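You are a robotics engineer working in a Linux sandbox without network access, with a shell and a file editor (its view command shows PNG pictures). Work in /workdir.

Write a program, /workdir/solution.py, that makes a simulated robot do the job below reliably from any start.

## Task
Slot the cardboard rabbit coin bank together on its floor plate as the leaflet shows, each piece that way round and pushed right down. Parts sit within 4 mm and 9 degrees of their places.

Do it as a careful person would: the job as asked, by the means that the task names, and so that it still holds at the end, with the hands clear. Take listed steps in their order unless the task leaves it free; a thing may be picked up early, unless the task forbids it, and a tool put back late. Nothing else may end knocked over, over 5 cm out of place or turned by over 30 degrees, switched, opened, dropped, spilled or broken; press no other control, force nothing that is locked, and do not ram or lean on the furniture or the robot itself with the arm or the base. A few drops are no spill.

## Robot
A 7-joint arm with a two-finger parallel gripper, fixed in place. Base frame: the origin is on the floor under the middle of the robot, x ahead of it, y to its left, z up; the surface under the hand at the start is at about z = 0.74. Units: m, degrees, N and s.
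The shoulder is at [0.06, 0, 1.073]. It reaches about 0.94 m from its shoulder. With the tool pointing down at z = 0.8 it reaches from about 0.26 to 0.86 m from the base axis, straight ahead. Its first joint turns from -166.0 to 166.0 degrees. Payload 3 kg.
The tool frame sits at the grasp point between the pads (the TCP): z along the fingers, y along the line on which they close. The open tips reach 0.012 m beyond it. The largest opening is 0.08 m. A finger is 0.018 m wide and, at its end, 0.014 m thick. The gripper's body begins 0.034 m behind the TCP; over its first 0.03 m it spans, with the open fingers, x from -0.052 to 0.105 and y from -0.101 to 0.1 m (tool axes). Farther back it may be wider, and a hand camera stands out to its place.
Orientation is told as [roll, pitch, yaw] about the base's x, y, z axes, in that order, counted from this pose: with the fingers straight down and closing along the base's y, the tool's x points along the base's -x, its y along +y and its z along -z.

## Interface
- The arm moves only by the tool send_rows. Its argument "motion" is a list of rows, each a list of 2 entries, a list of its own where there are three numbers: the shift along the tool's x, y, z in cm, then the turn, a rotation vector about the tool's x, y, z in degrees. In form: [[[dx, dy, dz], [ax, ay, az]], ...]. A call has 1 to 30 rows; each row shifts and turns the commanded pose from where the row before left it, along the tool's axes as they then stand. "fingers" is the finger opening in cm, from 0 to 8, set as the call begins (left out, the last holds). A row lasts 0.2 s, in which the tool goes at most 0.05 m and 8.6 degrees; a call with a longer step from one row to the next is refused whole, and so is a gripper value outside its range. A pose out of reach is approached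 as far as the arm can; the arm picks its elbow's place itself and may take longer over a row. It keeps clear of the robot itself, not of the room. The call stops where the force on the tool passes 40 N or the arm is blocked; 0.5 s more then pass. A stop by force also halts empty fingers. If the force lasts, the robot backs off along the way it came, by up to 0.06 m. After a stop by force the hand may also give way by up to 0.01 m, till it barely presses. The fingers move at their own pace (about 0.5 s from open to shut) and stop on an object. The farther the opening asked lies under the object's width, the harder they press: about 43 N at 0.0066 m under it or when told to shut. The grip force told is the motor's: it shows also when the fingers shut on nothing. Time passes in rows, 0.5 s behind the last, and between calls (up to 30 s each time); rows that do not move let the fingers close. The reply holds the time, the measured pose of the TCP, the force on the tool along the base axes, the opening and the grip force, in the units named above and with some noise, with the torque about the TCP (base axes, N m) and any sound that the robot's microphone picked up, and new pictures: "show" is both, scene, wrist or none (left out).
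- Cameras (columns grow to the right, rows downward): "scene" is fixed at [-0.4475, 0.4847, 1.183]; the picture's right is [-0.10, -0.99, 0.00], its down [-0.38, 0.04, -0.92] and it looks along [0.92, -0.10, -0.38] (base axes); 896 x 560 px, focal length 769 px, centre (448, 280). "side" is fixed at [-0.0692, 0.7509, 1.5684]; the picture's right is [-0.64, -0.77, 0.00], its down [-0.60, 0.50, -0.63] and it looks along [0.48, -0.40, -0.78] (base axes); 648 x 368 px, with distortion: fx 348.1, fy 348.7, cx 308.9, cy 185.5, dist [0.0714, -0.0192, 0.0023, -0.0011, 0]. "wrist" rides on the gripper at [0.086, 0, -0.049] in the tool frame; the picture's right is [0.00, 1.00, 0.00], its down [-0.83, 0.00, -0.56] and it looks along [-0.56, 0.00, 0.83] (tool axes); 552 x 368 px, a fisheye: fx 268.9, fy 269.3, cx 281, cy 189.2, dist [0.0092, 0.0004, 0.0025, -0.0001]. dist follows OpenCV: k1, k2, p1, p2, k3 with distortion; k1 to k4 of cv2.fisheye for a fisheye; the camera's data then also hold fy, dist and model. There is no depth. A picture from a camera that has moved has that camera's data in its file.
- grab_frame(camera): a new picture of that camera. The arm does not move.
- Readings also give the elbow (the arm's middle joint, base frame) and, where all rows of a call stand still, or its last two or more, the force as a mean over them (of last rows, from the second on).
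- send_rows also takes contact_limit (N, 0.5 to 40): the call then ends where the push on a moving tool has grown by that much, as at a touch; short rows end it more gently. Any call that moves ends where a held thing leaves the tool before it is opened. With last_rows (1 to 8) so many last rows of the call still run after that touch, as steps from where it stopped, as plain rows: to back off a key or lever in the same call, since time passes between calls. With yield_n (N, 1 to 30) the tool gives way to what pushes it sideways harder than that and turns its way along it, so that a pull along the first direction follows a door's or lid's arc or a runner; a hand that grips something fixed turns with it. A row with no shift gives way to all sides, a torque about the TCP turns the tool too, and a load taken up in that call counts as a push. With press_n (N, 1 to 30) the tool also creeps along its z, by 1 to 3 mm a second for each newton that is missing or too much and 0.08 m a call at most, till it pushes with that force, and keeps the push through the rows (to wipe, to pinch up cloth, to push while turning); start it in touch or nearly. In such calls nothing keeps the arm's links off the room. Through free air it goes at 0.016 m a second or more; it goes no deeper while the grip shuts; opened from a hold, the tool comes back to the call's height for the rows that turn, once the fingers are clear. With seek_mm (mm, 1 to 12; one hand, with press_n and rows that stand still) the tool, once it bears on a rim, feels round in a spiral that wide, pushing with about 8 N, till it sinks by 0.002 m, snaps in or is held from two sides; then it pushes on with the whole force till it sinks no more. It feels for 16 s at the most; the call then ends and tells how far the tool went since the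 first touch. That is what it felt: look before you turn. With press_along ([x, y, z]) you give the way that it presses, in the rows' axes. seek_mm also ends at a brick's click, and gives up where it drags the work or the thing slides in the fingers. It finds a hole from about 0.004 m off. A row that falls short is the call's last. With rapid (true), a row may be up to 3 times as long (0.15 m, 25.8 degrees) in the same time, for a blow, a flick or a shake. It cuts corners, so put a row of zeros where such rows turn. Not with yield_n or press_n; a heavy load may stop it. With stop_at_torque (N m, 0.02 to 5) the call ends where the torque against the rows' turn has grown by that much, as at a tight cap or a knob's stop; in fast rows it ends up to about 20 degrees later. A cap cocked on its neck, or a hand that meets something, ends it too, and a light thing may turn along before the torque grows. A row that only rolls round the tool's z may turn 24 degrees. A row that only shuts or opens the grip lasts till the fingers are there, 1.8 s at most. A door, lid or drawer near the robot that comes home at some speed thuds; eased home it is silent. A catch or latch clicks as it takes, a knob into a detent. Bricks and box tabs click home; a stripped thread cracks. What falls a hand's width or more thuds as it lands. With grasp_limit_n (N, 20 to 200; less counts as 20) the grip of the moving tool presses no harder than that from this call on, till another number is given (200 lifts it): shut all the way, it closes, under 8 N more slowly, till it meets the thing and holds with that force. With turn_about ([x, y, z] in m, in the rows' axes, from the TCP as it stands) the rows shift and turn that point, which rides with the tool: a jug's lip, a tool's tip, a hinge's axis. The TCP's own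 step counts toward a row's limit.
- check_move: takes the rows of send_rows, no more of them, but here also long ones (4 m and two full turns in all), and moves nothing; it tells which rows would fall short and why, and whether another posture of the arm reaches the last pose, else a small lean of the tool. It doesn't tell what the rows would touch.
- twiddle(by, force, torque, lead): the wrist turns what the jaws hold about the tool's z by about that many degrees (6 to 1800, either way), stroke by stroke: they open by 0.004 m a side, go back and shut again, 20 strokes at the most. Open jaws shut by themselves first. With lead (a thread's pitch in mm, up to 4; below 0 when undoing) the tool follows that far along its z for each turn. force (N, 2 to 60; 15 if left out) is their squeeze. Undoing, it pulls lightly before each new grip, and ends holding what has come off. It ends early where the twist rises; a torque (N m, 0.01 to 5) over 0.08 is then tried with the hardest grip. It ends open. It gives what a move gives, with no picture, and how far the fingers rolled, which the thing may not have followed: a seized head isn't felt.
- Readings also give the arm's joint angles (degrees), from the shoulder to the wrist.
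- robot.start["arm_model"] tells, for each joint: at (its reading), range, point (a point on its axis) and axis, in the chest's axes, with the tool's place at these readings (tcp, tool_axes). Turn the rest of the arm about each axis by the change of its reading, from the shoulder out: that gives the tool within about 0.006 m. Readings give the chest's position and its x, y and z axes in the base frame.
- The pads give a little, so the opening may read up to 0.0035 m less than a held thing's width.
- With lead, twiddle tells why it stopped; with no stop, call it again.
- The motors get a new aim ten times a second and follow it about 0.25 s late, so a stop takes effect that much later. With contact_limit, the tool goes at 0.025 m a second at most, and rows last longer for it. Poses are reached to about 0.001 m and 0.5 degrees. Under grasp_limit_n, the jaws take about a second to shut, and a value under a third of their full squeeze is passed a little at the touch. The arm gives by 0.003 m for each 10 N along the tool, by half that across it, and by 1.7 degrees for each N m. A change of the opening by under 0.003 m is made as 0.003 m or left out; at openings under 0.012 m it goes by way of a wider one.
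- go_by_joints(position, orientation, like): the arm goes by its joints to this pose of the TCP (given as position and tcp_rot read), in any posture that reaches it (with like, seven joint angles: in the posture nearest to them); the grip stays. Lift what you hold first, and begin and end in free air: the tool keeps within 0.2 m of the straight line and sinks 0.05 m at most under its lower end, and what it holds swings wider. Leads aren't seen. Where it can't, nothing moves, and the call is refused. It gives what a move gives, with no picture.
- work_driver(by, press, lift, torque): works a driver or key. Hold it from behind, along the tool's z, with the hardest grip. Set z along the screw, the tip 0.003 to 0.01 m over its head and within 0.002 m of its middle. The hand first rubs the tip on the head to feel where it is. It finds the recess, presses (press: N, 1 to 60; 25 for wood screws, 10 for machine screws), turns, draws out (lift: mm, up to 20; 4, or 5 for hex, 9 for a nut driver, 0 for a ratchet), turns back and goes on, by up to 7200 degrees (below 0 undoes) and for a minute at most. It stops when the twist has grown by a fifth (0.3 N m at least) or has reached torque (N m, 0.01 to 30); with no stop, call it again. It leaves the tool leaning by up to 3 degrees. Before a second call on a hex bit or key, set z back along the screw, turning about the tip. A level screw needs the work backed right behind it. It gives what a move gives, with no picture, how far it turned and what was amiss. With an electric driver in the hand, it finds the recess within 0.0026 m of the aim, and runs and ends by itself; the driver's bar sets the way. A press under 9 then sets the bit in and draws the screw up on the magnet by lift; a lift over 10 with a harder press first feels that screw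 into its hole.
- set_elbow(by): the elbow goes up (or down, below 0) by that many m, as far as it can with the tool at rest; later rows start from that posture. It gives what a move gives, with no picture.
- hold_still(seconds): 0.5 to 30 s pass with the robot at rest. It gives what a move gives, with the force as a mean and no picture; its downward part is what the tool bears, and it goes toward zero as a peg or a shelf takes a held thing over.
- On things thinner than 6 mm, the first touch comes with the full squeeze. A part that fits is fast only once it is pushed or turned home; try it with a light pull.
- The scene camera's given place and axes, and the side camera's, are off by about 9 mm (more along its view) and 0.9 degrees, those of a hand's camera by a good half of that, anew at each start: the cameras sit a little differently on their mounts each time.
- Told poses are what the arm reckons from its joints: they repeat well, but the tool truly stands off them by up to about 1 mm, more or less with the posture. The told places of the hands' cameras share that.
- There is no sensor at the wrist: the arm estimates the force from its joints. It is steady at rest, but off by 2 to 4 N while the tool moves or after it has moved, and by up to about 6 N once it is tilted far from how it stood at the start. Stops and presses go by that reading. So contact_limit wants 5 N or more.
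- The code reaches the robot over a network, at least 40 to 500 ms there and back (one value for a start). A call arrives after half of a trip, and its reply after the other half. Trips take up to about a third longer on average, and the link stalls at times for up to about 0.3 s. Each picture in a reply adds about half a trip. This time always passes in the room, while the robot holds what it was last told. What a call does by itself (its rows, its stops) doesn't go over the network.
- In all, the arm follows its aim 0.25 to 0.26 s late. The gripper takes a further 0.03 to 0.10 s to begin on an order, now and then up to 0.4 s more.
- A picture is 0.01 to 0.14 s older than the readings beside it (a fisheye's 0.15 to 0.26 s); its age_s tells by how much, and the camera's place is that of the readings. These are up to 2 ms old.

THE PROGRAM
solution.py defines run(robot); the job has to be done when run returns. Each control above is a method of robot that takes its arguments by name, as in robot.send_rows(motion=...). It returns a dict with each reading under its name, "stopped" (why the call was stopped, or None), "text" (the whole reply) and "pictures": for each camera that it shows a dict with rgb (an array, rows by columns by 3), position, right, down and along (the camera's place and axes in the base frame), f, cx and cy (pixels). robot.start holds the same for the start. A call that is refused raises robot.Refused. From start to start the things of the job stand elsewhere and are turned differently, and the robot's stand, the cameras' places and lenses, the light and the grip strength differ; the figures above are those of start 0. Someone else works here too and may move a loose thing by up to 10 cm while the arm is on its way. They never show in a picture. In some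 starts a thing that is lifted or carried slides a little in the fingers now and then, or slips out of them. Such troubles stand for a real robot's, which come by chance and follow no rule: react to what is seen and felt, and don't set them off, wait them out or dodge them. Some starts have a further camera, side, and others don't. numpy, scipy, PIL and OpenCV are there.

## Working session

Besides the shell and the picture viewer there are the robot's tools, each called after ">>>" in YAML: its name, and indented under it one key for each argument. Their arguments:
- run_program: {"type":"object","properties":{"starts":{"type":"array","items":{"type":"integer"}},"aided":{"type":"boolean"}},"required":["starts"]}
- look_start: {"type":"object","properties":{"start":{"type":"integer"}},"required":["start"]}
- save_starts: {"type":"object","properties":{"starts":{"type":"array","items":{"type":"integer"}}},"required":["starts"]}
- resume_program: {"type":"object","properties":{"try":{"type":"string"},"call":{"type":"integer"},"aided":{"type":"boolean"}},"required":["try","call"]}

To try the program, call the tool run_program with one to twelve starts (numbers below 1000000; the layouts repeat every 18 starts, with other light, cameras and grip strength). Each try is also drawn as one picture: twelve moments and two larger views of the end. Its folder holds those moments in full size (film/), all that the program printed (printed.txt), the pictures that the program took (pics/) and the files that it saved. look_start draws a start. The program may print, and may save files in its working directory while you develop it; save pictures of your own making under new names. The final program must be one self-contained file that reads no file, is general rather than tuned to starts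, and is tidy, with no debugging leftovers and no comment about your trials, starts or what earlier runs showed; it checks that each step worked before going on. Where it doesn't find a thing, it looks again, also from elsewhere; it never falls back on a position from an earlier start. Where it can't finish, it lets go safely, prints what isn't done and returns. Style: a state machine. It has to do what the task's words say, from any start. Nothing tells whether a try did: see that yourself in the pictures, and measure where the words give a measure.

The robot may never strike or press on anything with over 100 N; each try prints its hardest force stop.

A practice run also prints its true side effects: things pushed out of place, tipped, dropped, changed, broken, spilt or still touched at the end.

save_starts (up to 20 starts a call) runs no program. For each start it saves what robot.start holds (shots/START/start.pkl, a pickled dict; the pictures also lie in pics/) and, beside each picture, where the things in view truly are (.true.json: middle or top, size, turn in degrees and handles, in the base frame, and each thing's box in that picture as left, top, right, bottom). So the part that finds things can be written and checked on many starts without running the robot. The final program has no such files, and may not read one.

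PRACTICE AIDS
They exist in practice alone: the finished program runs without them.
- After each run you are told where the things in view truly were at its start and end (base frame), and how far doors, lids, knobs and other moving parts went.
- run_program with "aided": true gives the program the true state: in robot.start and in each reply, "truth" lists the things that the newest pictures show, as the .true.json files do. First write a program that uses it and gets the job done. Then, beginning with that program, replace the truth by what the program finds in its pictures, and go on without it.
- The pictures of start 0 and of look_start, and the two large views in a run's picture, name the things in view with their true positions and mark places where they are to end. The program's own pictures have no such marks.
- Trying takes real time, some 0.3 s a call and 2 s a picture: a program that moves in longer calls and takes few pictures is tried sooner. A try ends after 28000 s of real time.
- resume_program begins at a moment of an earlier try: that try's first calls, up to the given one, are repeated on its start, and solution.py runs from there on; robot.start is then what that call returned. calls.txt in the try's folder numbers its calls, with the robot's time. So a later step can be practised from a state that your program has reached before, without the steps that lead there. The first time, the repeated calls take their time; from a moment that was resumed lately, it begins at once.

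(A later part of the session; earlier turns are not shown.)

```bash
cd /workdir && cat src/e_fit.py src/f_find.py src/f_grips.py
```

```text
# ---------------------------------------------------------------- outlines in pictures

CLEAR_EDGE = 0.04
NARROW, WIDE = (4, 3, 2, 1.5), (6, 4, 3, 2, 1.5)
STANDING = (2, 0.3, 0.15, 0.3, 1, 0.3)
ROUGHLY_STANDING = (3, 2, 0.15, 0.3, 1, 0.3)
LYING = (2, 0.15, 2, 0.3, 3, 0.3)
SEATED = (0.3, 0.3, 0.3, 1, 1, 3)
FREE = (2, 2, 2, 3, 3, 3)


def hidden(points, eye, bodies):
    """Which points are hidden from the eye by bodies, given as (slab, pose)."""
    out = np.zeros(len(points), bool)
    for slab, pose in bodies:
        origin, rays = apply(inv(pose), eye), (points - eye) @ pose[:3, :3]
        climb = np.where(abs(rays[:, 1]) < 1e-6, 1e-6, rays[:, 1])
        enters, leaves = np.clip((np.array([[-slab.half], [slab.half]]) - origin[1]) / climb, 0, 1)
        for part in (enters, (enters + leaves) / 2, leaves):
            out |= (enters != leaves) & slab.covers(origin + rays * part[:, None])
    return out


def silhouette(view, kind, pose, others):
    """The points of a piece's outline that a view shows against what lies behind:
    in the piece's frame, as pixels, and the pixels' tangents and outward normals."""
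    eye = apply(inv(pose), view.pose[:3, 3])
    wall_shown = ((eye - kind.rim) * kind.outward).sum(1) > 0
    rows = []
    for side in (-1, 1):
        edge = wall_shown != (side * eye[1] > CARD / 2)
        points = kind.rim[edge] + (0, side * CARD / 2, 0)
        rows.append(np.stack([points, points + kind.along[edge], points + 0.7 * (kind.outward[edge] + (0, side, 0))]))
    points, ahead, beside = np.concatenate(rows, 1)
    placed = apply(pose, points)
    pixels = view.project(placed)
    tangent = view.project(apply(pose, ahead)) - pixels
    normal = unit(tangent[:, ::-1] * (-1, 1))
    normal *= np.sign(((view.project(apply(pose, beside)) - pixels) * normal).sum(1))[:, None]
    keep = view.shows(pixels) & ~view.behind_fingers(pixels)
    keep &= norm(tangent, axis=1) * norm(placed - view.pose[:3, 3], axis=1) > 0.3 * view.focal[0]
    keep &= ~hidden(apply(pose, beside), view.pose[:3, 3], [(kind, pose), *others])
    return points[keep], pixels[keep], tangent[keep], normal[keep]


def find_edges(view, pixels, tangent, normal, reach):
    """How far along each normal the clearest edge lies, and how clear it is."""
    offsets = np.arange(-reach - 1.5, reach + 1.51, 0.5)
    across = pixels[:, None] + normal[:, None] * offsets[:, None]
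    colours = np.mean([sample(view.rgb, across + k * tangent[:, None]) for k in range(-2, 3)], 0)
    inner, outer = colours[:, :-4], colours[:, 4:]
    contrast = norm(outer - inner, axis=2) / (norm(colours, axis=2).mean(1, keepdims=True) + 10)
    cooling = np.minimum(warmth(inner), view.board_warmth + 0.45) - warmth(outer)
    return peak(np.sqrt(contrast * np.maximum(cooling, 0) + 0.05 * contrast ** 2), offsets[2:-2])


def fit_outline(views, kind, guess, spread, others, reaches=NARROW):
    """The pose near the guess at which a piece's outline lies on edges in the
    views, and the share of the outline that then does."""
    six = np.zeros(6)
    for reach in reaches:
        found, tried = [], 0
        for view in views:
            points, pixels, tangent, normal = silhouette(view, kind, guess @ twist(six), others)
            if len(points):
                offset, clear = find_edges(view, pixels, tangent, normal, reach)
                seen = clear > CLEAR_EDGE
                found.append((view, points[seen], (pixels + normal * offset[:, None])[seen], normal[seen]))
                tried += len(points)
        if tried < 12:
            return guess, 0.0

        def misfit(six):
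            pose = guess @ twist(six)
            return np.concatenate([((view.project(apply(pose, points)) - pixels) * normal).sum(1)
                                   for view, points, pixels, normal in found])

        six = solve(misfit, six, spread, reach / 3, rounds=3)
    return guess @ twist(six), (abs(misfit(six)) < 0.8).sum() / tried


# ---------------------------------------------------------------- finding pieces

CELL = 2.0


class Space:
    """What views tell of a box of the board frame. A cell is -0.5 where one of them sees the
    board or table through it, 0 where they see known bodies, 1 where they all see something else.
    Views in which a cell stands against the room can only tell that it is empty."""

    def __init__(self, views, known, low, high):
        self.low = np.array(low, float)
        self.xs, self.ys, self.zs = (np.arange(a, b, CELL) for a, b in zip(low, high))
        images = [np.dstack([np.clip((warmth(view.rgb) - view.board_warmth) / 0.25, 0, 1),
                             1 - view.cover(known), view.fingers]) for view in views]
        self.cells = np.stack([self.layer(views, images, y) for y in self.ys], 1)

    def layer(self, views, images, y):
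        points = np.stack(np.broadcast_arrays(self.xs[:, None], y, self.zs), -1)
        solid, novel, count = 1, 0, 0
        for view, image in zip(views, images):
            pixels = view.project(points)
            warm, unknown, fingers = np.moveaxis(sample(image, pixels), -1, 0)
            shown = view.shows(pixels) & (fingers == 0) & (norm(points - view.pose[:3, 3], axis=-1) < 480)
            solid = np.minimum(solid, np.where(shown, warm, 1))
            shown &= view.against_board(points)
            novel, count = novel + shown * unknown, count + shown
        return np.float32(solid * (count >= 2) * (novel / np.maximum(count, 1) + 0.5) - 0.5)

    def at(self, points):
        return ndimage.map_coordinates(self.cells, np.moveaxis((points - self.low) / CELL, -1, 0), order=1, cval=-0.5)

    def match(self, kind, poses):
        """Near 1 for poses at which a piece is filled, with nothing new just outside its outline."""
        inside, ring = (np.einsum("nij,pj->npi", poses[:, :3, :3], points) + poses[:, None, :3, 3]
                        for points in (kind.inside, kind.ring))
        return self.at(inside).mean(1) - np.maximum(self.at(ring), 0).mean(1)


def stencils(inside):
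    """The weights of Space.match for a shape's picture: on its inside and on a ring round it."""
    ring = ndimage.binary_dilation(inside, iterations=3) & ~inside
    return np.stack([inside / inside.sum(), ring / -ring.sum()])


def standing_places(space, kind):
    """Likely poses of a piece that stands in a holder along the board, with their scores."""
    above = space.zs > 11
    cells = space.cells[..., above]
    cells = cells - 0.25 * (np.roll(cells, 5, 1) + np.roll(cells, -5, 1) + 1)
    waves = np.fft.rfft([cells, np.maximum(cells, 0)], axis=1)
    window = np.stack(np.broadcast_arrays(np.fft.ifftshift(space.xs - space.xs[len(space.xs) // 2])[:, None],
                                          0, space.zs[above]), -1)
    found = []
    for yaw, pitch in product((0,) if kind.mirrored else (0, 180), (-15, 0, 15)):
        pose = turn(z=yaw) @ turn(y=pitch)
        pose = shift(z=HOLDER_FLOOR - apply(pose, kind.rim)[:, 2].min()) @ pose
        weights = np.fft.rfft(stencils(kind.covers(apply(inv(pose), window))), axis=1).conj()
        score = np.fft.irfft(np.einsum("skyz,skz->ky", waves, weights), len(space.xs), axis=0)
        for i, j in np.argwhere((score == ndimage.maximum_filter(score, 11)) & (score > 0)):
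            found.append((score[i, j], shift(space.xs[i], space.ys[j]) @ pose))
    return sorted(found, key=lambda item: -item[0])


def planes_through(space, count=3):
    """For each of the largest new lumps and each way that a card may face, the fullest plane."""
    lumps = ndimage.gaussian_filter(np.maximum(space.cells, 0) ** 2, 6)
    cells = np.argwhere(space.cells > 0.2)
    points, weights = space.low + CELL * cells, space.cells[tuple(cells.T)]
    for _ in range(count):
        if len(points) < 30:
            return
        centre = points[lumps[tuple(cells.T)].argmax()]
        near = norm(points - centre, axis=1) < 75
        for tilt in range(0, 91, 10):
            for yaw in np.linspace(0, 360, 1 + round(35 * np.sin(np.radians(tilt))), endpoint=False):
                plane = shift(*centre) @ turn(z=yaw) @ turn(x=tilt) @ FLAT
                layers = np.int32((points[near] - centre) @ plane[:3, 1] / CELL + 40.5)
                fullest = np.convolve(np.bincount(layers, weights[near], 81), (1, 2, 1), "same").argmax()
                yield plane @ shift(y=CELL * (fullest - 40))
        cells, points, weights = cells[~near], points[~near], weights[~near]


def climb(space, kind, pose):
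    """The best matching pose near a guess, and its score."""
    chance = np.random.default_rng(0)
    for size in np.geomspace(4, 0.6, 10):
        steps = np.tile(np.eye(4), (40, 1, 1))
        steps[1:, :3, :3] = Rotation.from_rotvec(chance.normal(0, size, (39, 3)), degrees=True).as_matrix()
        steps[1:, :3, 3] = chance.normal(0, size / 2, (39, 3))
        poses = pose @ shift(*kind.centre) @ steps @ shift(*-kind.centre)
        scores = space.match(kind, poses)
        pose = poses[scores.argmax()]
    return scores.max(), pose


def loose_places(space, kind):
    """Likely poses of a piece that may lie or lean in any way, with their scores."""
    steps = np.fft.ifftshift(np.arange(-48, 48) * 2.5)
    window = np.stack(np.broadcast_arrays(steps[:, None], 0, steps), -1)
    spins = [turn(y=spin) @ turn(z=flip) @ shift(*-kind.centre)
             for spin in range(0, 360, 12) for flip in ((0,) if kind.mirrored else (0, 180))]
    weights = np.fft.rfft2([stencils(kind.covers(apply(inv(spin), window))) for spin in spins]).conj()
    found = []
    for plane in planes_through(space):
        cells = space.at(apply(plane, window))
        score = np.fft.irfft2((np.fft.rfft2([cells, np.maximum(cells, 0)]) * weights).sum(1))
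        for spin in np.argsort(-score.max((1, 2)))[:3]:
            i, j = np.unravel_index(score[spin].argmax(), cells.shape)
            found.append((score[spin, i, j], plane @ shift(*window[i, j]) @ spins[spin]))
    found = [climb(space, kind, pose) for _, pose in distinct(kind, found, 40, 8)]
    return distinct(kind, found, 12, 4)


def apart(kind, a, b):
    """How far a piece's outline lies from itself between two poses."""
    return norm(apply(a, kind.rim) - apply(b, kind.rim), axis=1).max()


def distinct(kind, found, count, spacing):
    """The best of scored poses that lie well apart."""
    kept = []
    for score, pose in sorted(found, key=lambda item: -item[0]):
        if len(kept) < count and all(apart(kind, pose, other) > spacing for _, other in kept):
            kept.append((score, pose))
    return kept


def find_kit(views, pieces, known):
    """Sets the poses of pieces that stand in holders, the surest first; gives the holders."""
    space = Space(views, known, (-420, BOARD_Y[0], 10), (420, BOARD_Y[1], 120))
    fits, holders = [], []
    for kind in dict.fromkeys(piece.kind for piece in pieces):
        for score, pose in standing_places(space, kind)[:5]:
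            pose, share = fit_outline(views, kind, pose, ROUGHLY_STANDING, known + [holder(kind, pose)], WIDE)
            fits.append((score + share, kind, pose))
    find_kit.fits = fits  #DBG
    for rating, kind, pose in sorted(fits, key=lambda fit: -fit[0]):
        piece = next((piece for piece in pieces if piece.kind is kind and piece.pose is None), None)
        taken = cloud(known + holders)[::3, :2]
        if piece and rating > 0.75 and norm(apply(pose, kind.rim[::6])[:, None, :2] - taken, axis=2).min() > 10:
            piece.pose = pose
            holders.append(holder(kind, pose))
    return holders


def levelled(kind, pose):
    """The pose laid flat on the board, the plate or a holder, if it is nearly so; else None."""
    centre, normal = apply(pose, kind.centre), pose[:3, 1] * np.sign(pose[2, 1])
    level = min((0, PLATE_TOP, kind.holder), key=lambda level: abs(level + 3 - centre[2]))
    if normal[2] < np.cos(np.radians(4)) or abs(level + 3 - centre[2]) > 2.5:
        return None
    righted = turn(*np.degrees(np.cross(normal, (0, 0, 1)))) @ shift(*-centre) @ pose
    return shift(*centre[:2], level + CARD / 2) @ righted


def supported(kind, pose, known):
    """Whether a piece at a pose can rest on the board, a holder or a known body."""
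    skin = apply(pose, kind.skin)
    return -8 < skin[:, 2].min() < 12 or KDTree(cloud(known)).query(skin)[0].min() < 5


def find_loose(views, kind, known, low, high, hints=(), least=0.7):
    """The pose of a piece that lies, leans or stands anyhow within a box, or None."""
    space, fits = Space(views, known, low, high), []
    for pose in [pose for _, pose in loose_places(space, kind)] + list(hints):
        pose, share = fit_outline(views, kind, pose, FREE, known, WIDE)
        flat = levelled(kind, pose)
        if flat is not None:
            pose = fit_outline(views, kind, flat, LYING, known)[0]
        if share > 0.25 and overlap(kind, pose, known) < 0.15 and supported(kind, pose, known):
            fits.append((share + space.match(kind, pose[None])[0], pose))
            fits[-1] = (Rated(fits[-1][0], share), pose)  #DBG
    find_loose.fits = distinct(kind, fits, 4, 4)  #DBG
    rating, pose = max(fits, key=lambda fit: fit[0], default=(0, None))
    return pose if rating > least else None
class Rated(float):  #DBG
    def __new__(c, v, share): o = float.__new__(c, v); o.share = share; return o  #DBG


# ---------------------------------------------------------------- gripping a piece that is not in its holder

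MOST_TILT, MOST_SLANT = 68, 33
PAD = np.array(list(product(range(-8, 9, 4), [0], range(-6, 11, 4))))


def upright(heading):
    return turn(z=heading) @ turn(x=180)


def tilt(tool):
    return np.degrees(np.arccos(np.clip(-tool[2, 2], -1, 1)))


def wide(grip):
    """The opening with which the fingers come to a grip."""
    return min(grip.span + 11.5, 80)


def lowest(tool, opening):
    """The height of the hand's lowest point."""
    return apply(tool, box_corners(np.vstack([HAND, finger_boxes(opening)])))[..., 2].min()


def face_grips(kind):
    """Grips across the card from all round its outline, each with a measure of its flaws."""
    for lean in range(-180, 180, 10):
        rim = apply(turn(y=-lean), kind.rim)
        for x, depth in product(np.arange(rim[:, 0].min() + 6, rim[:, 0].max() - 5, 9), (2, 12, 22)):
            spot = apply(turn(y=lean), (x, 0, rim[abs(rim[:, 0] - x) < 9, 2].max() - depth))
            for heading in (0, 180):
                grip = by_faces(spot[0], spot[2], lean, heading)
                covered = kind.covers(apply(grip.pose, PAD)).mean()
                if covered > 0.4:
                    yield grip, 20 * (1 - covered) + 0.1 * norm(spot - kind.centre)


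def pinches(kind, width):
    """Where pads so wide can pinch a piece's outline: the place between them, the span, and the
    angle of friction that it takes to keep the piece from sliding or turning out."""
    for spin in range(0, 180, 3):
        x, _, z = apply(turn(y=-spin), np.vstack([kind.rim, np.insert(kind.corners, 1, 0, axis=1)])).T
        levels = np.arange(z.min() + 1, z.max() - 1, 1.5)
        met = abs(z - levels[:, None]) < max(width / 2, 2)
        left, right = np.where(met, x, np.inf).min(1), np.where(met, x, -np.inf).max(1)
        spans = right - left
        for i in range(2, len(levels) - 2, 2):
            contacts = [z[met[i] & (abs(x - side[i]) < 0.3)] for side in (left, right)]
            skew = max(contacts[0].min() - contacts[1].max(), contacts[1].min() - contacts[0].max(), 0) / spans[i]
            slope = max(left[i - 2:i + 3].max() - left[i], right[i] - right[i - 2:i + 3].min()) / 3
            slant = np.degrees(np.arctan(skew) + np.arctan(slope))
            if 8 < spans[i] < 77 and slant < MOST_SLANT:
                yield turn(y=spin) @ shift(left[i] + spans[i] / 2, 0, levels[i]), spans[i], slant


def edge_grips(kind):
    """Pinches with the fingertips so deep under the card's middle, each with a measure of its flaws."""
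    for lean, (depth, shallow) in product((-50, -25, 0, 25), ((1.3, 15), (6, 0))):
        slope = np.tan(np.radians(abs(lean)))
        ahead, behind = ((depth + 1) * slope, (depth + 1) / slope) if lean else (9, 9)
        tip = shift(np.sign(lean) * (behind - ahead) / 2, 0, -depth) @ turn(y=lean) @ upright(0)
        rated = [(shallow + slant ** 2 / 6 + 0.3 * norm(between[:3, 3] - kind.centre) + 3 * max(span - 70, 0), between, span)
                 for between, span, slant in pinches(kind, ahead + behind)]
        kept = []
        for flaw, between, span in sorted(rated, key=lambda pinch: pinch[0]):
            if all(np.hypot(*gap(between, other)) > 9 for other in kept):
                kept.append(between)
                for side, heading in product((0, 180), (-90, 90)):
                    pose = between @ turn(z=side) @ inv(FLAT) @ turn(z=heading) @ tip @ shift(-9 * np.sign(lean), 0, -12)
                    yield Grip(pose, span), 15 + flaw


def stances(kind):
    """The poses in which a piece can lie or stand on the board, over the origin."""
    for side in (0, 180):
        yield shift(z=CARD / 2) @ turn(y=side) @ FLAT @ shift(*-kind.centre)
    hull = cv2.approxPolyDP(np.float32(kind.corners[ConvexHull(kind.corners).vertices]), 0.8, True)[:, 0]
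    for a, b in zip(hull, np.roll(hull, -1, 0)):
        if kind is not BACK and 3 < (kind.centre[::2] - a) @ unit(b - a) < norm(b - a) - 3:
            pose = turn(y=np.degrees(np.arctan2(*(b - a)[::-1]))) @ shift(*-kind.centre)
            yield shift(z=-apply(pose, kind.rim)[:, 2].min()) @ pose


class Regrips:
    """The ways from stance to stance that lead to a piece's usual grip. For each stance,
    `effort` tells what is still to do from it and `onward` with which grip that begins."""

    def __init__(self, kind):
        rated = [(grip, flaw) for grip, flaw in (*face_grips(kind), *edge_grips(kind))
                 if clearance(grip.pose, wide(grip), kind.skin[::2]) > 1]
        self.grips, self.stances = [grip for grip, _ in rated], list(stances(kind))
        self.flaws = np.array([flaw for _, flaw in rated])
        usual = np.array([self.taking(stance, kind.grips) for stance in self.stances])
        self.effort, self.onward = usual.min(1), [kind.grips[best] for best in usual.argmin(1)]
        taking = [self.taking(stance, self.grips) + self.flaws + 60 for stance in self.stances]
        self.leavings = np.array([self.leaving(stance, self.grips) for stance in self.stances])
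        for _, index in product(range(4), range(len(self.stances))):
            efforts = taking[index] + (self.leavings + self.effort[:, None]).min(0)
            if efforts.min() < self.effort[index]:
                self.effort[index], self.onward[index] = efforts.min(), self.grips[efforts.argmin()]

    @staticmethod
    def leaving(stance, grips, most_short=20):
        """The effort of leaving a piece in a stance with each grip, where the hand may have to stop short."""
        tools = [stance @ grip.pose for grip in grips]
        tilts = np.array([tilt(tool) for tool in tools])
        short = np.array([max(0.3 - lowest(tool, wide(grip)), 0) if lean < MOST_TILT else np.inf
                          for tool, grip, lean in zip(tools, grips, tilts)])
        return np.where(short <= most_short, 3 * short + 0.1 * tilts + np.maximum(tilts - 50, 0), np.inf)

    def taking(self, pose, grips):
        return self.leaving(pose, grips, 0)

    def ways_down(self, efforts):
        """Pairs of the numbers of a grip and of a stance to leave the piece in, the easiest first."""
        efforts = efforts + self.effort[:, None]
        order = np.argsort(efforts, axis=None)[:np.isfinite(efforts).sum()]
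        return zip(*np.unravel_index(order, efforts.shape)[::-1])

    def from_pose(self, pose):
        return self.ways_down(self.leavings + self.taking(pose, self.grips) + self.flaws)

    def from_grip(self, grip):
        return self.ways_down(np.array([self.leaving(stance, [grip]) for stance in self.stances]))


regrips = cache(Regrips)
```

```bash
cd /workdir && sed -n 1,290p src/g_job.py
```

```text
# ---------------------------------------------------------------- the job

FAST, SLOW, CREEP = 45, 8, 2
BOARD_HEIGHT = 747
EASY_REACH, MOST_DRAWN = 645, 43
PROBES = [(0, 0), (0, 0.7), (0, -0.7), (1.2, 0), (-1.2, 0), (0, 1.4), (0, -1.4)]
MOST_SETBACKS, MOST_GRASPS = 8, 10


class Surprise(Exception):
    """Something did not go as planned; the job goes on by way of the state `recover`."""


def raised(pose, height):
    return shift(z=max(height - pose[2, 3], 0)) @ pose


def displaced(pose, six):
    """A pose shifted, and turned about its own origin, along the board's axes."""
    return shift(*pose[:3, 3]) @ twist(six) @ shift(*-pose[:3, 3]) @ pose


class Job:
    """The state machine. Each state is a method that returns the next one."""

    def __init__(self, robot):
        self.arm = Arm(robot)
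        self.pieces, self.fixtures = leaflet(), list(STOPS)
        self.start_view = View(robot.start["pictures"]["wrist"], self.arm.pose, self.arm.opening)
        self.camera = inv(self.arm.pose) @ self.start_view.told
        self.mount = np.eye(4)
        self.board = self.piece = self.grip = self.hold = self.aside = None
        self.spots, self.hints = [], []
        self.drawn = self.felt = 0.0
        self.setbacks = self.grasps = 0
        self.resume = self.locate

    def run(self):
        state = self.locate
        while state:
            self.enter(state)  #DBG
            try:
                state = state()
            except Surprise as surprise:
                print(f"{state.__name__}, {self.piece.name if self.piece else 'board'}: {str(surprise)[:60]}")
                self.setbacks += 1
                state = self.recover if self.setbacks <= MOST_SETBACKS else self.leave
        undone = [piece.name for piece in self.pieces if not piece.seated]
        print("Not done: " + ", ".join(undone) if undone else "The rabbit is put together.")

    # ------------------------------------------------------------ moving

    @property
    def here(self):
        return inv(self.board) @ self.arm.pose

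    @property
    def aim(self):
        return inv(self.board) @ self.arm.aim

    @property
    def holding(self):
        if self.hold is None:
            return False
        least, most = (-3.6, 1.5) if self.grip.span == CARD else (-7, 4)
        return least < self.arm.opening - self.grip.span < most

    def bodies(self, but=None):
        return self.fixtures + [(piece.kind, piece.pose) for piece in self.pieces
                                if piece.pose is not None and piece is not but]

    def room(self, *tools):
        return min(self.arm.posture(self.board @ tool)[1] for tool in tools)

    def reachable(self, tools):
        return max(tools, key=lambda tool: min(self.room(tool), 8))

    def feel(self, *legs, **options):
        """A move that may end early; tells why it did."""
        return self.arm.move(*[(self.board @ pose, step) for pose, step in legs], **options)

    def go(self, *legs, **options):
        why = self.feel(*legs, **options)
        if why:
            raise Surprise(why)

    def clear_height(self, start, goal):
        """How high the tool has to be to pass over all that stands near its way."""
        way = np.linspace(start[:2, 3], goal[:2, 3], 12)
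        top = 115 if any(piece.pose is None for piece in self.pieces) else 40
        for slab, pose in self.bodies(self.piece if self.hold is not None else None):
            rim = apply(pose, slab.rim)
            if norm(rim[::8, None, :2] - way, axis=2).min() < 140:
                top = max(top, rim[:, 2].max())
        hanging = max(tool[2, 3] - lowest(tool, self.arm.opening) for tool in (start, goal))
        if self.hold is not None:
            hanging = max(hanging, *(tool[2, 3] - apply(tool @ self.hold, self.piece.kind.rim)[:, 2].min() + 12
                                     for tool in (start, goal)))
        return top + hanging + 22

    def way_to(self, goal):
        height = self.clear_height(self.aim, goal)
        return [(raised(self.aim, height), FAST), (raised(goal, height), FAST), (goal, 30)]

    # ------------------------------------------------------------ looking

    def picture(self, *legs, **options):
        self.go(*legs, show="wrist", **options)
        view = View(self.arm.reading["pictures"]["wrist"], self.arm.pose, self.arm.opening, self.start_view.cast)
        view.pose = inv(self.board) @ view.told @ self.mount
        return view

    def look(self, *legs, **options):
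        """Moves, takes a picture and sets the board's place by it; a change has to show twice."""
        view = self.picture(*legs, **options)
        for _ in range(3):
            expected = view.pose
            if fit_grid(view):
                self.board = view.told @ self.mount @ inv(view.pose)
                if gap(expected, view.pose)[0] < 3:
                    return view
            view = self.picture()
        raise Surprise("the board is not where it was")

    def look_from(self, eyes, **options):
        return [self.look(*self.way_to(eye), **options) for eye in eyes]

    def eye(self, place, heading, target=None):
        """The tool's pose with the camera at a place; with a target, leaned most of the way toward it."""
        pose = upright(heading)
        if target is not None:
            axis = np.cross((pose @ self.camera)[:3, 2], unit(np.subtract(target, place)))
            pose = turn(*np.degrees(axis) * 0.8) @ pose
        pose = shift(*place - (pose @ self.camera @ self.mount)[:3, 3]) @ pose
        return raised(pose, self.clear_height(pose, pose))

    def eyes_round(self, centre, out, up):
        """Tool poses in a ring round a point, as far as the arm and the leaflet allow."""
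        eyes = [self.eye(centre + apply(turn(z=heading), (out, 0, up)), heading, centre)
                for heading in range(-210, 121, 30)]
        return [eye for eye in eyes if (eye @ self.camera)[1, 3] < BOARD_Y[1] + 25 and self.room(eye) > 8]

    def eyes_on(self, piece, count):
        """The tool poses that show most of a piece."""
        centre = middle(piece.kind, piece.pose)

        def shown(eye):
            view = copy(self.start_view)
            view.pose = eye @ self.camera
            tangents = silhouette(view, piece.kind, piece.pose, self.bodies(piece))[2]
            return norm(tangents, axis=1).sum() * abs(unit(view.pose[:3, 3] - centre) @ piece.pose[:3, 1])

        return sorted(self.eyes_round(centre, 150, 130), key=shown, reverse=True)[:count]

    def overview(self, tool):
        view = self.picture(*self.way_to(tool))
        return view if find_board(view) else None

    def find_again(self):
        for x, y, z in ((0, -150, 230), (0, -150, 330), (150, -200, 330), (-150, -200, 330)):
            tool = shift(x, y, z) @ upright(-90)
            view = self.overview(raised(tool, self.clear_height(tool, tool)))
            if view:
                self.board = view.told @ self.mount @ inv(view.pose)
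                return
        raise Surprise("the board is not in sight")

    # ------------------------------------------------------------ the board and the kit

    def first_views(self):
        if not self.setbacks:
            self.start_view.pose = inv(self.board) @ self.start_view.told
            yield self.start_view
        for bearing in self.arm.bearing(self.arm.pose) + np.array([0, -25, -50, 15, -75]):
            yield self.picture((turn(z=bearing) @ shift(450, 0, 330) @ upright(180), FAST))

    def locate(self):
        """Finds the board, in the first picture or else from places over the table."""
        self.board = shift(z=BOARD_HEIGHT)
        view = next(filter(find_board, self.first_views()), None)
        if view is None:
            raise Surprise("the board is not in sight")
        self.board = view.told @ inv(view.pose)
        return self.calibrate

    def calibrate(self):
        """Finds how the camera sits on the hand. Views between which only the wrist rolls count most."""
        spot = shift(0, -100, 175 + 15 * self.setbacks)
        stands = [(spot @ upright(heading), 1) for heading in (-180, -90, 0)]
        for leans in ((-22, -17, -12), (28, 22, 16)):
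            tools = [spot @ shift(y=2.5 * lean) @ turn(x=lean) @ upright(-90) for lean in leans]
            stands.append((self.reachable(tools), 0.4))
        views = [(self.overview(tool), weight) for tool, weight in stands]
        if not all(view for view, _ in views):
            raise Surprise("the board is not in sight")

        def misfit(x):
            return np.concatenate([
                untwist(inv(self.board @ twist(x[6:]) @ view.pose) @ view.told @ twist(x[:6]))
                * (1, 1, 1, 5, 5, 5) * weight for view, weight in views])

        x = solve(misfit, np.zeros(12), 100)
        if abs(misfit(x)).max() > 2:
            raise Surprise("the views disagree")
        self.mount, self.board = twist(x[:6]), self.board @ twist(x[6:])
        return self.draw_nearer

    def slide_board(self, edge, by):
        """Slides the board along its y, with the corners of both fingertips behind an edge."""
        way = np.sign(by)
        touch = edge @ upright(-90) @ shift(9 * way, 0, -12)
        behind = shift(y=-7 * way) @ touch
        self.look(*self.way_to(shift(z=30) @ behind), fingers=8)
        before = self.board
        self.go((behind, 4), contact_limit=10)
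        self.feel((shift(y=by + 2.5 * way) @ touch, CREEP))
        off = shift(y=-7 * way) @ self.aim
        self.go((off, SLOW), (shift(z=30) @ off, SLOW))
        self.find_again()
        self.drawn += (inv(self.board) @ before)[1, 3]

    def draw_nearer(self):
        """Draws the board closer, by the plate's far stops, if its last row is at the arm's full stretch."""
        self.resume = self.draw_nearer
        for _ in range(3):
            too_far = -apply(inv(self.board), self.arm.points[1])[1] - EASY_REACH
            by = min(too_far, MOST_DRAWN - self.drawn)
            if by > 5:
                self.slide_board(shift(0, PLATE_HALF[1] + 8, 2.5), -by)
        return self.survey

    def survey(self):
        """Finds the pieces from four places over each half of the board, and from others if need be."""
        self.resume = self.survey
        views = []
        for x in (240, 170):
            for side, heading in ((1, 180), (-1, 0)):
                stands = [[((side * (x - 120), y, 250), heading) for y in (70, 40, 10, -20, -50)],
                          [((side * x, y, 300), -90, (side * x, y + 10, 0)) for y in (-60, -100, -140)],
                          [((side * x, y, 230), -90, (side * x, 40, 50)) for y in (-130, -160, -190)],
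                          [((side * x, y, 200), -90, (side * x, -110, 20)) for y in (-290, -260, -230)]]
                eyes = [self.reachable([self.eye(*stand) for stand in options]) for options in stands[::side]]
                views += self.look_from([eye for eye in eyes if self.room(eye) > 3], fingers=8)
            self.fixtures += find_kit(views, [piece for piece in self.missing if piece.kind is not BACK], self.bodies())
            for piece in self.missing:
                if piece.kind is BACK:
                    self.find_back(piece, views)
            if not self.missing:
                break
        return self.choose

    @property
    def missing(self):
        return [piece for piece in self.pieces if piece.pose is None]

    def find_back(self, piece, views):
        pose = find_loose(views, BACK, self.bodies(), (BOARD_X[0], BOARD_Y[0], 0), (BOARD_X[1], BOARD_Y[1], 40))
        if pose is not None:
            piece.pose = nearest_twin(BACK, pose, FLAT)
            self.fixtures.append(holder(BACK, pose))

    # ------------------------------------------------------------ one piece

    def choose(self):
        self.piece = next((piece for piece in self.pieces if not piece.seated), None)
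        self.setbacks = self.grasps = 0
        if self.piece is None:
            return self.push_back
        self.resume = self.miss
        if abs(self.arm.reading["joint angles"][2]) > 40:
            self.go((raised(self.aim, self.clear_height(self.aim, self.aim) + 50), FAST))
            self.arm.unwind()
        return self.miss if self.piece.pose is None else self.inspect

    def inspect(self):
        """Takes a close look at the piece in its holder."""
        piece = self.piece
        views = self.look_from(self.eyes_on(piece, 1), fingers=wide(piece.kind.grips[0]) / 10)
        pose, share = fit_outline(views, piece.kind, piece.pose, LYING if piece.kind is BACK else STANDING,
                                  self.bodies(piece))
        self.note("inspect", piece.pose, pose, share)  #DBG
        if share < 0.35:
            raise Surprise("not where it was")
        piece.pose = pose
        return self.plan

    def fits(self, world, margin, *stops):
        """Whether the open hand can come to each stop, given as (the piece's pose, grip), and rise from there."""
```

```bash
cd /workdir && sed -n 290,540p src/g_job.py; cat src/x_dev.py src/x_drop.py lg.sh ed.py
```

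```text
        """Whether the open hand can come to each stop, given as (the piece's pose, grip), and rise from there."""
        tools = [(pose @ grip.pose, wide(grip)) for pose, grip in stops]
        ways = [(shift(z=up) @ tool @ shift(z=-back), opening) for back, up in ((0, 0), (40, 0), (0, 25), (15, 0), (40, 40))
                for tool, opening in tools]
        return (all(tilt(tool) < MOST_TILT and lowest(tool, opening) > 0.3 for tool, opening in tools)
                and all(clearance(tool, opening, world) > margin for tool, opening in ways)
                and all(self.room(tool) > 1 for tool, _ in ways[:2 * len(stops)]))

    def plan(self):
        """Picks a grip that leads to the seat, or else one with which the piece can be stood aside."""
        piece, kind = self.piece, self.piece.kind
        self.grasps += 1
        if self.grasps > MOST_GRASPS:
            return self.push_back
        world = cloud(self.bodies(piece))
        usual = [grip for grip in kind.grips if self.fits(world, -1, (piece.pose, grip))]
        if usual:
            self.aside, self.grip = None, max(usual, key=lambda grip: min(8, self.room(
                shift(z=60) @ piece.pose @ grip.pose, piece.pose @ grip.pose, piece.seat @ grip.pose)))
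            return self.grasp
        ways = regrips(kind)
        takes = cache(lambda index: self.fits(world, 1, (piece.pose, ways.grips[index])))
        for index, stance in islice((way for way in ways.from_pose(piece.pose) if takes(way[0])), 60):
            self.grip, self.aside = ways.grips[index], self.free_place(ways.grips[index], stance, world)
            if self.aside is not None:
                return self.grasp
        raise Surprise("no grip fits")

    def free_place(self, grip, stance, world):
        """Where on the bare board a grip can leave the piece in a stance for the next one to take it, or None."""
        kind, ways = self.piece.kind, regrips(self.piece.kind)
        pose, onward = ways.stances[stance], ways.onward[stance]
        short = shift(z=max(1.5 - lowest(pose @ grip.pose, wide(grip)), 0))
        radius = norm(apply(pose, kind.rim)[:, :2], axis=1).max()
        for x, y in product((0, -50, 50), (BOARD_Y[0] + radius + 8, -125)):
            if norm(world[:, :2] - (x, y), axis=1).min() < min(radius + 10, 50):
                continue
            for yaw in range(0, 360, 30):
                place = shift(x, y) @ turn(z=yaw) @ pose
                if self.fits(world, 4, (short @ place, grip), (place, onward)):
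                    ways.effort[stance] += 40
                    return short @ place
        return None

    def grasp(self):
        piece, grip = self.piece, self.grip
        tool = piece.pose @ grip.pose
        between = apply(inv(grip.pose), piece.kind.rim)
        above = tool @ shift(z=min(between[abs(between[:, 0]) < 20, 2].min() - 20, -20))
        self.look(*self.way_to(above), fingers=wide(grip) / 10)
        self.go((tool, 5), contact_limit=10)
        for _ in range(3):
            if not self.feel(fingers=0, grasp_limit_n=200 if grip.span == CARD else 20):
                break
            self.go(fingers=wide(grip) / 10)
            self.go((tool, 5), contact_limit=10)
        off = untwist(inv(self.here) @ tool)
        self.hold = twist(off * (1, 0, 1, 0, 1, 0)) @ inv(grip.pose)
        if not self.holding:
            raise Surprise("not in the fingers")
        return self.carry if self.aside is None else self.stand_aside

    def place(self):
        """The piece's seat as the pieces that it slots into really stand."""
        piece, planned, real = self.piece, [], []
        for other in self.pieces:
            if other.name in piece.into:
                foot = apply(other.seat, apply(inv(other.seat), piece.seat[:3, 3]) * (1, 0, 1))
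                joint = [foot, foot + (0, 0, piece.kind.entry)]
                planned += list(apply(inv(piece.seat), joint))
                real += list(apply(other.pose @ inv(other.seat), joint))
        six = solve(lambda six: (apply(piece.seat @ twist(six), planned) - real).ravel(), np.zeros(6), 20, rounds=2)
        return piece.seat @ twist(six)

    def carry_to(self, pose):
        """Lifts the piece out of where it is and takes it to a pose."""
        lifted = shift(z=25) @ self.aim
        goal = pose @ inv(self.hold)
        clear = self.clear_height(self.aim, goal)
        self.look((lifted, SLOW), (raised(lifted, clear), FAST), (raised(goal, clear), FAST), (goal, 25))
        if not self.holding:
            raise Surprise("it left the fingers")

    def carry(self):
        self.carry_to(displaced(self.place(), self.piece.kind.way[0]))
        return self.insert

    def insert(self):
        """Feels the piece down, a little aside where it is blocked. One that has slid in the
        fingers is home while the hand is still high, so what is felt does not decide alone."""
        kind, place = self.piece.kind, self.place()
        if kind.way[1:]:
            self.go(*[(displaced(place, six) @ inv(self.hold), 4) for six in kind.way[1:]], contact_limit=14)
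        tool = place @ inv(self.hold)
        along = place[:3, 0] if self.grip.span == CARD else tool[:3, 0]
        up = place[:3, abs(place[2, :3]).argmax()]
        up = up * np.sign(up[2])
        for x, y in PROBES:
            aside = x * along + y * np.cross(up, along)
            if x or y:
                self.go((shift(*up * 3) @ self.aim, SLOW), (shift(*aside + up * (self.felt + 3)) @ tool, SLOW))
            self.feel((shift(*aside + up * (kind.drop or -2.5)) @ tool, CREEP), contact_limit=8)
            self.felt = (self.here - tool)[:3, 3] @ up
            self.note("lower", shift(*aside) @ tool, self.here, self.felt)  #DBG
            if not self.holding:
                raise Surprise("it left the fingers")
            if self.felt < np.clip(kind.entry - 2, 2.2, 11):
                break
        if self.felt > max(kind.entry - 2, 20):
            raise Surprise("blocked")
        return self.release

    def let_go(self, pose, away):
        """Opens the fingers a little and draws them off the piece, which is left at a pose."""
        span = self.grip.span
        self.go(fingers=min(span + (8 if span > CARD else 4.5), 80) / 10)
        self.piece.pose, self.hold = pose, None
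        self.go((away, SLOW))

    def release(self):
        piece = self.piece
        place = piece.seat if piece.into[0] in ("muzzle", "face") else self.place()
        self.go((shift(z=max(piece.kind.drop, self.felt)) @ place @ inv(self.hold), SLOW))
        self.let_go(self.place(), shift(z=45) @ self.aim)
        return self.press if piece.kind.drop else self.verify

    def press(self):
        """Pushes down, with shut fingertips, a piece that the hand could not take all the way."""
        piece = self.piece
        top = piece.kind.rim[abs(piece.kind.rim[:, 0]) < 2, 2].max()
        touch = shift(*apply(piece.pose, (0, 0, top))) @ turn(y=-15) @ upright(0) @ shift(z=-12)
        self.look(*self.way_to(touch @ shift(z=-15)), fingers=0)
        self.feel((shift(z=-5) @ touch, CREEP), contact_limit=8)
        self.note("press", touch, self.here, 0)  #DBG
        self.go((touch @ shift(z=-25), SLOW))
        return self.verify

    def at_home(self, pose):
        off = untwist(pose @ inv(self.piece.seat))
        way = middle(self.piece.kind, pose) - middle(self.piece.kind, self.piece.seat)
        return way[2] < 2 and norm(way) < 4 and norm(off[3:]) < 8

    def verify(self):
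        """Looks whether the piece is right down, and how the pieces that will bear others stand."""
        piece = self.piece
        piece.pose = self.place()
        views = self.look_from(self.eyes_on(piece, 2))
        fits = [fit_outline(views, piece.kind, shift(z=height) @ piece.pose, SEATED, self.bodies(piece))
                for height in (0, 4, 8)]
        for pose, share in fits:  #DBG
            self.note("verify", piece.seat, pose, share)  #DBG
        pose, share = max(fits, key=lambda fit: fit[1] + 0.1 * self.at_home(fit[0]))
        if share < 0.3 or not self.at_home(pose):
            raise Surprise("not seen in its place")
        piece.seated = True
        for other in self.pieces:
            if other.seated and other.kind in (PAW, MUZZLE, FACE):
                pose, share = fit_outline(views, other.kind, other.pose, SEATED, self.bodies(other))
                self.note("bearer " + other.name, other.seat, pose, share)  #DBG
                if share > 0.5:
                    other.pose = pose
        return self.choose

    # ------------------------------------------------------------ setbacks

    def recover(self):
        """Gets the hand clear and finds the board anew."""
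        piece = self.piece
        if self.hold is not None and not self.holding:
            piece.pose, self.hold = self.here @ self.hold, None
        if self.hold is None and self.arm.opening < 15:
            self.go(fingers=1.5)
        self.go((shift(z=25 + (piece.kind.entry if self.holding else 10)) @ self.aim, SLOW))
        if self.resume == self.locate:
            return self.locate
        self.find_again()
        if not self.holding:
            return self.resume
        world = cloud(self.bodies(piece))
        places = (self.free_place(self.grip, stance, world) for _, stance in regrips(piece.kind).from_grip(self.grip))
        self.aside = next((place for place in places if place is not None), None)
        return self.carry if self.aside is None else self.stand_aside

    def stand_aside(self):
        """Leaves the piece on the bare board, where it can be seen and gripped anew."""
        self.carry_to(shift(z=30) @ self.aside)
        self.feel((self.aside @ inv(self.hold), CREEP), contact_limit=8)
        self.let_go(self.aside, self.aim @ shift(z=-45))
        return self.miss

    def miss(self):
        """Lists where to look for the piece: round the place where it was last, then all over the board."""
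        piece = self.piece
        last = FLAT if piece.pose is None else piece.pose
        spot = middle(piece.kind, last)[:2]
        others = np.array(list(product(range(-320, 321, 160), (-130, 20))))
        self.spots = [spot, *others[np.argsort(norm(others - spot, axis=1))]]
        self.hints = [last] + [shift(z=height) @ self.place() for height in np.arange(0, piece.kind.entry + 8, 5)]
        return self.search

    def search(self):
        """Looks for the piece from all round the next spot."""
        piece = self.piece
        if not self.spots:
            return self.push_back
        x, y = self.spots.pop(0)
        eyes = self.eyes_round(np.array([x, y, 20]), 130, 200)
        views = self.look_from(eyes[::max(round(len(eyes) / 5), 1)], fingers=8)
        box = (x - 140, y - 140, 0), (x + 140, y + 140, 210)
        pose = find_loose(views, piece.kind, self.bodies(piece), *box, self.hints, least=0.45)
        self.found(pose)  #DBG
        if pose is None:
            return self.search
        piece.pose = nearest_twin(piece.kind, pose, self.hints[0])
        return self.examine

    def examine(self):
        """Takes a close look at a piece that was searched for."""
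        piece, kind = self.piece, self.piece.kind
        views = self.look_from(self.eyes_on(piece, 3))
        spread = FREE if levelled(kind, piece.pose) is None else LYING
        pose, share = fit_outline(views, kind, piece.pose, spread, self.bodies(piece))
        self.note("examine", piece.pose, pose, share)  #DBG
        if share < 0.35:
            piece.pose = self.hints[0]
            return self.search
        piece.pose = pose
        return self.verify if self.at_home(nearest_twin(kind, pose, piece.seat)) else self.plan

    # ------------------------------------------------------------ the end

    def push_back(self):
        """Puts the board back where it was."""
        self.resume = self.push_back
        for _ in range(4):
            if self.drawn > 2.5:
                self.slide_board(shift(0, BOARD_Y[0], -3.5) @ turn(x=-15), self.drawn)
        return self.leave

    def leave(self):
        """Puts down what the hand still holds and takes the hand clear."""
        if self.holding:
            low = shift(0, -140, 14) @ shift(*-self.aim[:3, 3]) @ self.aim
            self.feel(*self.way_to(raised(low, 130)))
            self.feel((low, 5), contact_limit=8)
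            self.feel(fingers=wide(self.grip) / 10)
        self.feel((raised(self.aim, 330), FAST))
        return None

import pickle,sys,time
np.set_printoptions(precision=1,suppress=True,linewidth=200)
class Spy:
    def __init__(s,robot,job): s.robot=robot; s.job=job; s.start=robot.start; s.Refused=robot.Refused
    def go_by_joints(s,**o): s.job.say('   joints'); return s.robot.go_by_joints(**o)
    def send_rows(s,motion,**o):
        j=s.job; R=j.hook(motion,o) or s.robot.send_rows(motion=motion,**o)
        j.say('   call',len(motion),{k:v for k,v in o.items() if v!='none'},'t',R['time_s'],'F',R['wrist_force'],'w',R['gripper_width'],R['grasp_force'],'j',R['joint angles'],'STOP '+R['stopped'] if R['stopped'] else '',
              [l for l in R['text'].split('\n') if l.split(':')[0] not in ('time_s','position','tcp_rot','wrist_force','wrist_torque','gripper_width','grasp_force','joint angles','elbow',"joints allow a turn about the tool's z of",'chest position','chest axes','truth','mean force') and not l.startswith('stop')] or '')
        return R
class Dev(Job):
    def __init__(s,robot):
        s.tags=[]; s.lines=[]; s.state='start'; s.count={}; s.real=robot; s.file=open('log.pks','wb')
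        super().__init__(Spy(robot,s))
    def hook(s,motion,o): return None
    def say(s,*a): s.lines.append(' '.join(str(x) for x in a)[:700])
    def enter(s,state):
        s.state=state.__name__; s.say('==',s.state,s.piece.name if s.piece else '')
        if s.state=='grasp': s.say('   grip span',round(s.grip.span,1),'tool',untwist(s.piece.pose@s.grip.pose@turn(x=180)),'aside',None if s.aside is None else untwist(s.aside))
    def note(s,tag,a,b,q): s.say('  ',tag,untwist(inv(a)@b),round(float(q),2))
    def found(s,pose):
        for r,P in find_loose.fits: s.say('   found %.2f share %.2f'%(r,r.share),middle(s.piece.kind,P),'n',(100*P[:3,1]).round())
    def picture(s,*a,**o):
        v=super().picture(*a,**o); R=s.arm.reading
        i=s.pieces.index(s.piece)-1 if s.piece else -1; key='%d %s'%(i,s.state); n=s.count[key]=s.count.get(key,-1)+1
        s.sync()
        s.last=(dict(tag=key+str(n),cast=v.cast,pic=R['pictures']['wrist'],tool=s.arm.pose,opening=s.arm.opening,pose=v.pose,pred=v.pose,E=s.mount,truth=R.get('truth'),hold=s.hold,time=R['time_s'],poses=[p.pose for p in s.pieces],seated=[p.seated for p in s.pieces],
                     fixtures=[(k.corners,2*k.half,P) for k,P in s.fixtures]),v)
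        s.say('   pic',key+str(n))
        return v
    last=None
    def sync(s):
        if s.last: s.last[0]['pose']=s.last[1].pose; pickle.dump(s.last[0],s.file); s.last=None
MAKE=Dev
def run(robot):
    x=MAKE(robot)
    try: x.run()
    finally:
        x.sync(); x.file.close(); open('log.txt','w').write('\n'.join(x.lines))
        print('drawn',round(x.drawn,1),'probes',sum(l.startswith('   lower') for l in x.lines)-sum(l.startswith('== insert') for l in x.lines),'t',x.arm.reading['time_s'])

class Drop(Dev):
    """lets chosen pieces fall once during the carry"""
    def __init__(s,robot):
        super().__init__(robot); seed=int(abs(robot.start['position'][0]*1e4)+robot.start['pictures']['wrist']['rgb'].sum())
        s.rng=np.random.default_rng(seed); s.todo=set(s.rng.choice(range(1,17),DROPS,replace=False).tolist()); s.res=[]
    def hook(s,motion,o):
        if s.state!='carry' or s.pieces.index(s.piece) not in s.todo or len(motion)<12: return None
        s.todo.discard(s.pieces.index(s.piece)); n=int(s.rng.integers(5,len(motion)-3))
        s.real.send_rows(motion=motion[:n]); s.real.send_rows(motion=motion[n:n+3],fingers=min(s.grip.span+30,80)/10)
        R=dict(s.real.send_rows(motion=[STILL]*3,fingers=0)); R['stopped']='dropped %d/%d'%(n,len(motion)); return R
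    def run(s):
        state=s.locate
        while state:
            s.enter(state)
            try: state=state()
            except Surprise as e:
                s.say('!!',e); s.res.append('%s:%s'%(s.piece.name if s.piece else '',str(e)[:14])); s.setbacks+=1
                state=s.recover if s.setbacks<=MOST_SETBACKS else s.leave
            if state==s.stand_aside: s.res.append('aside')
            if state==s.push_back and s.piece is not None and not s.piece.seated: s.res.append('GAVE UP'); break
        print(' | '.join(s.res)); print('undone',[p.name for p in s.pieces if not p.seated][:1])
DROPS=4
MAKE=Drop
grep -v "^   pic" runs/$1/log.txt | sed -n "/== carry $2/,\$p" | grep "!!\|found\|examine \[\|grip span\|lower\|stand_aside\|STOP\|grasp_limit\|verify \[" | awk '/found/{n++; if(n>1)next} !/found/{n=0} {print}' | sed 's/ j \[[^]]*\]//; s/; the commanded.*//' | cut -c1-200 | head -${3:-60}
def sub(f,*pairs):
    f='/workdir/src/'+f; s=open(f).read()
    for a,b in pairs:
        assert s.count(a)==1,(f,a,s.count(a)); s=s.replace(a,b)
    open(f,'w').write(s)
def between(f,a,b,new):
    f='/workdir/src/'+f; s=open(f).read(); assert s.count(a)==1,(f,a,s.count(a)); i=s.index(a); j=s.index(b,i) if b else len(s)
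    open(f,'w').write(s[:i]+new+s[j:])
```

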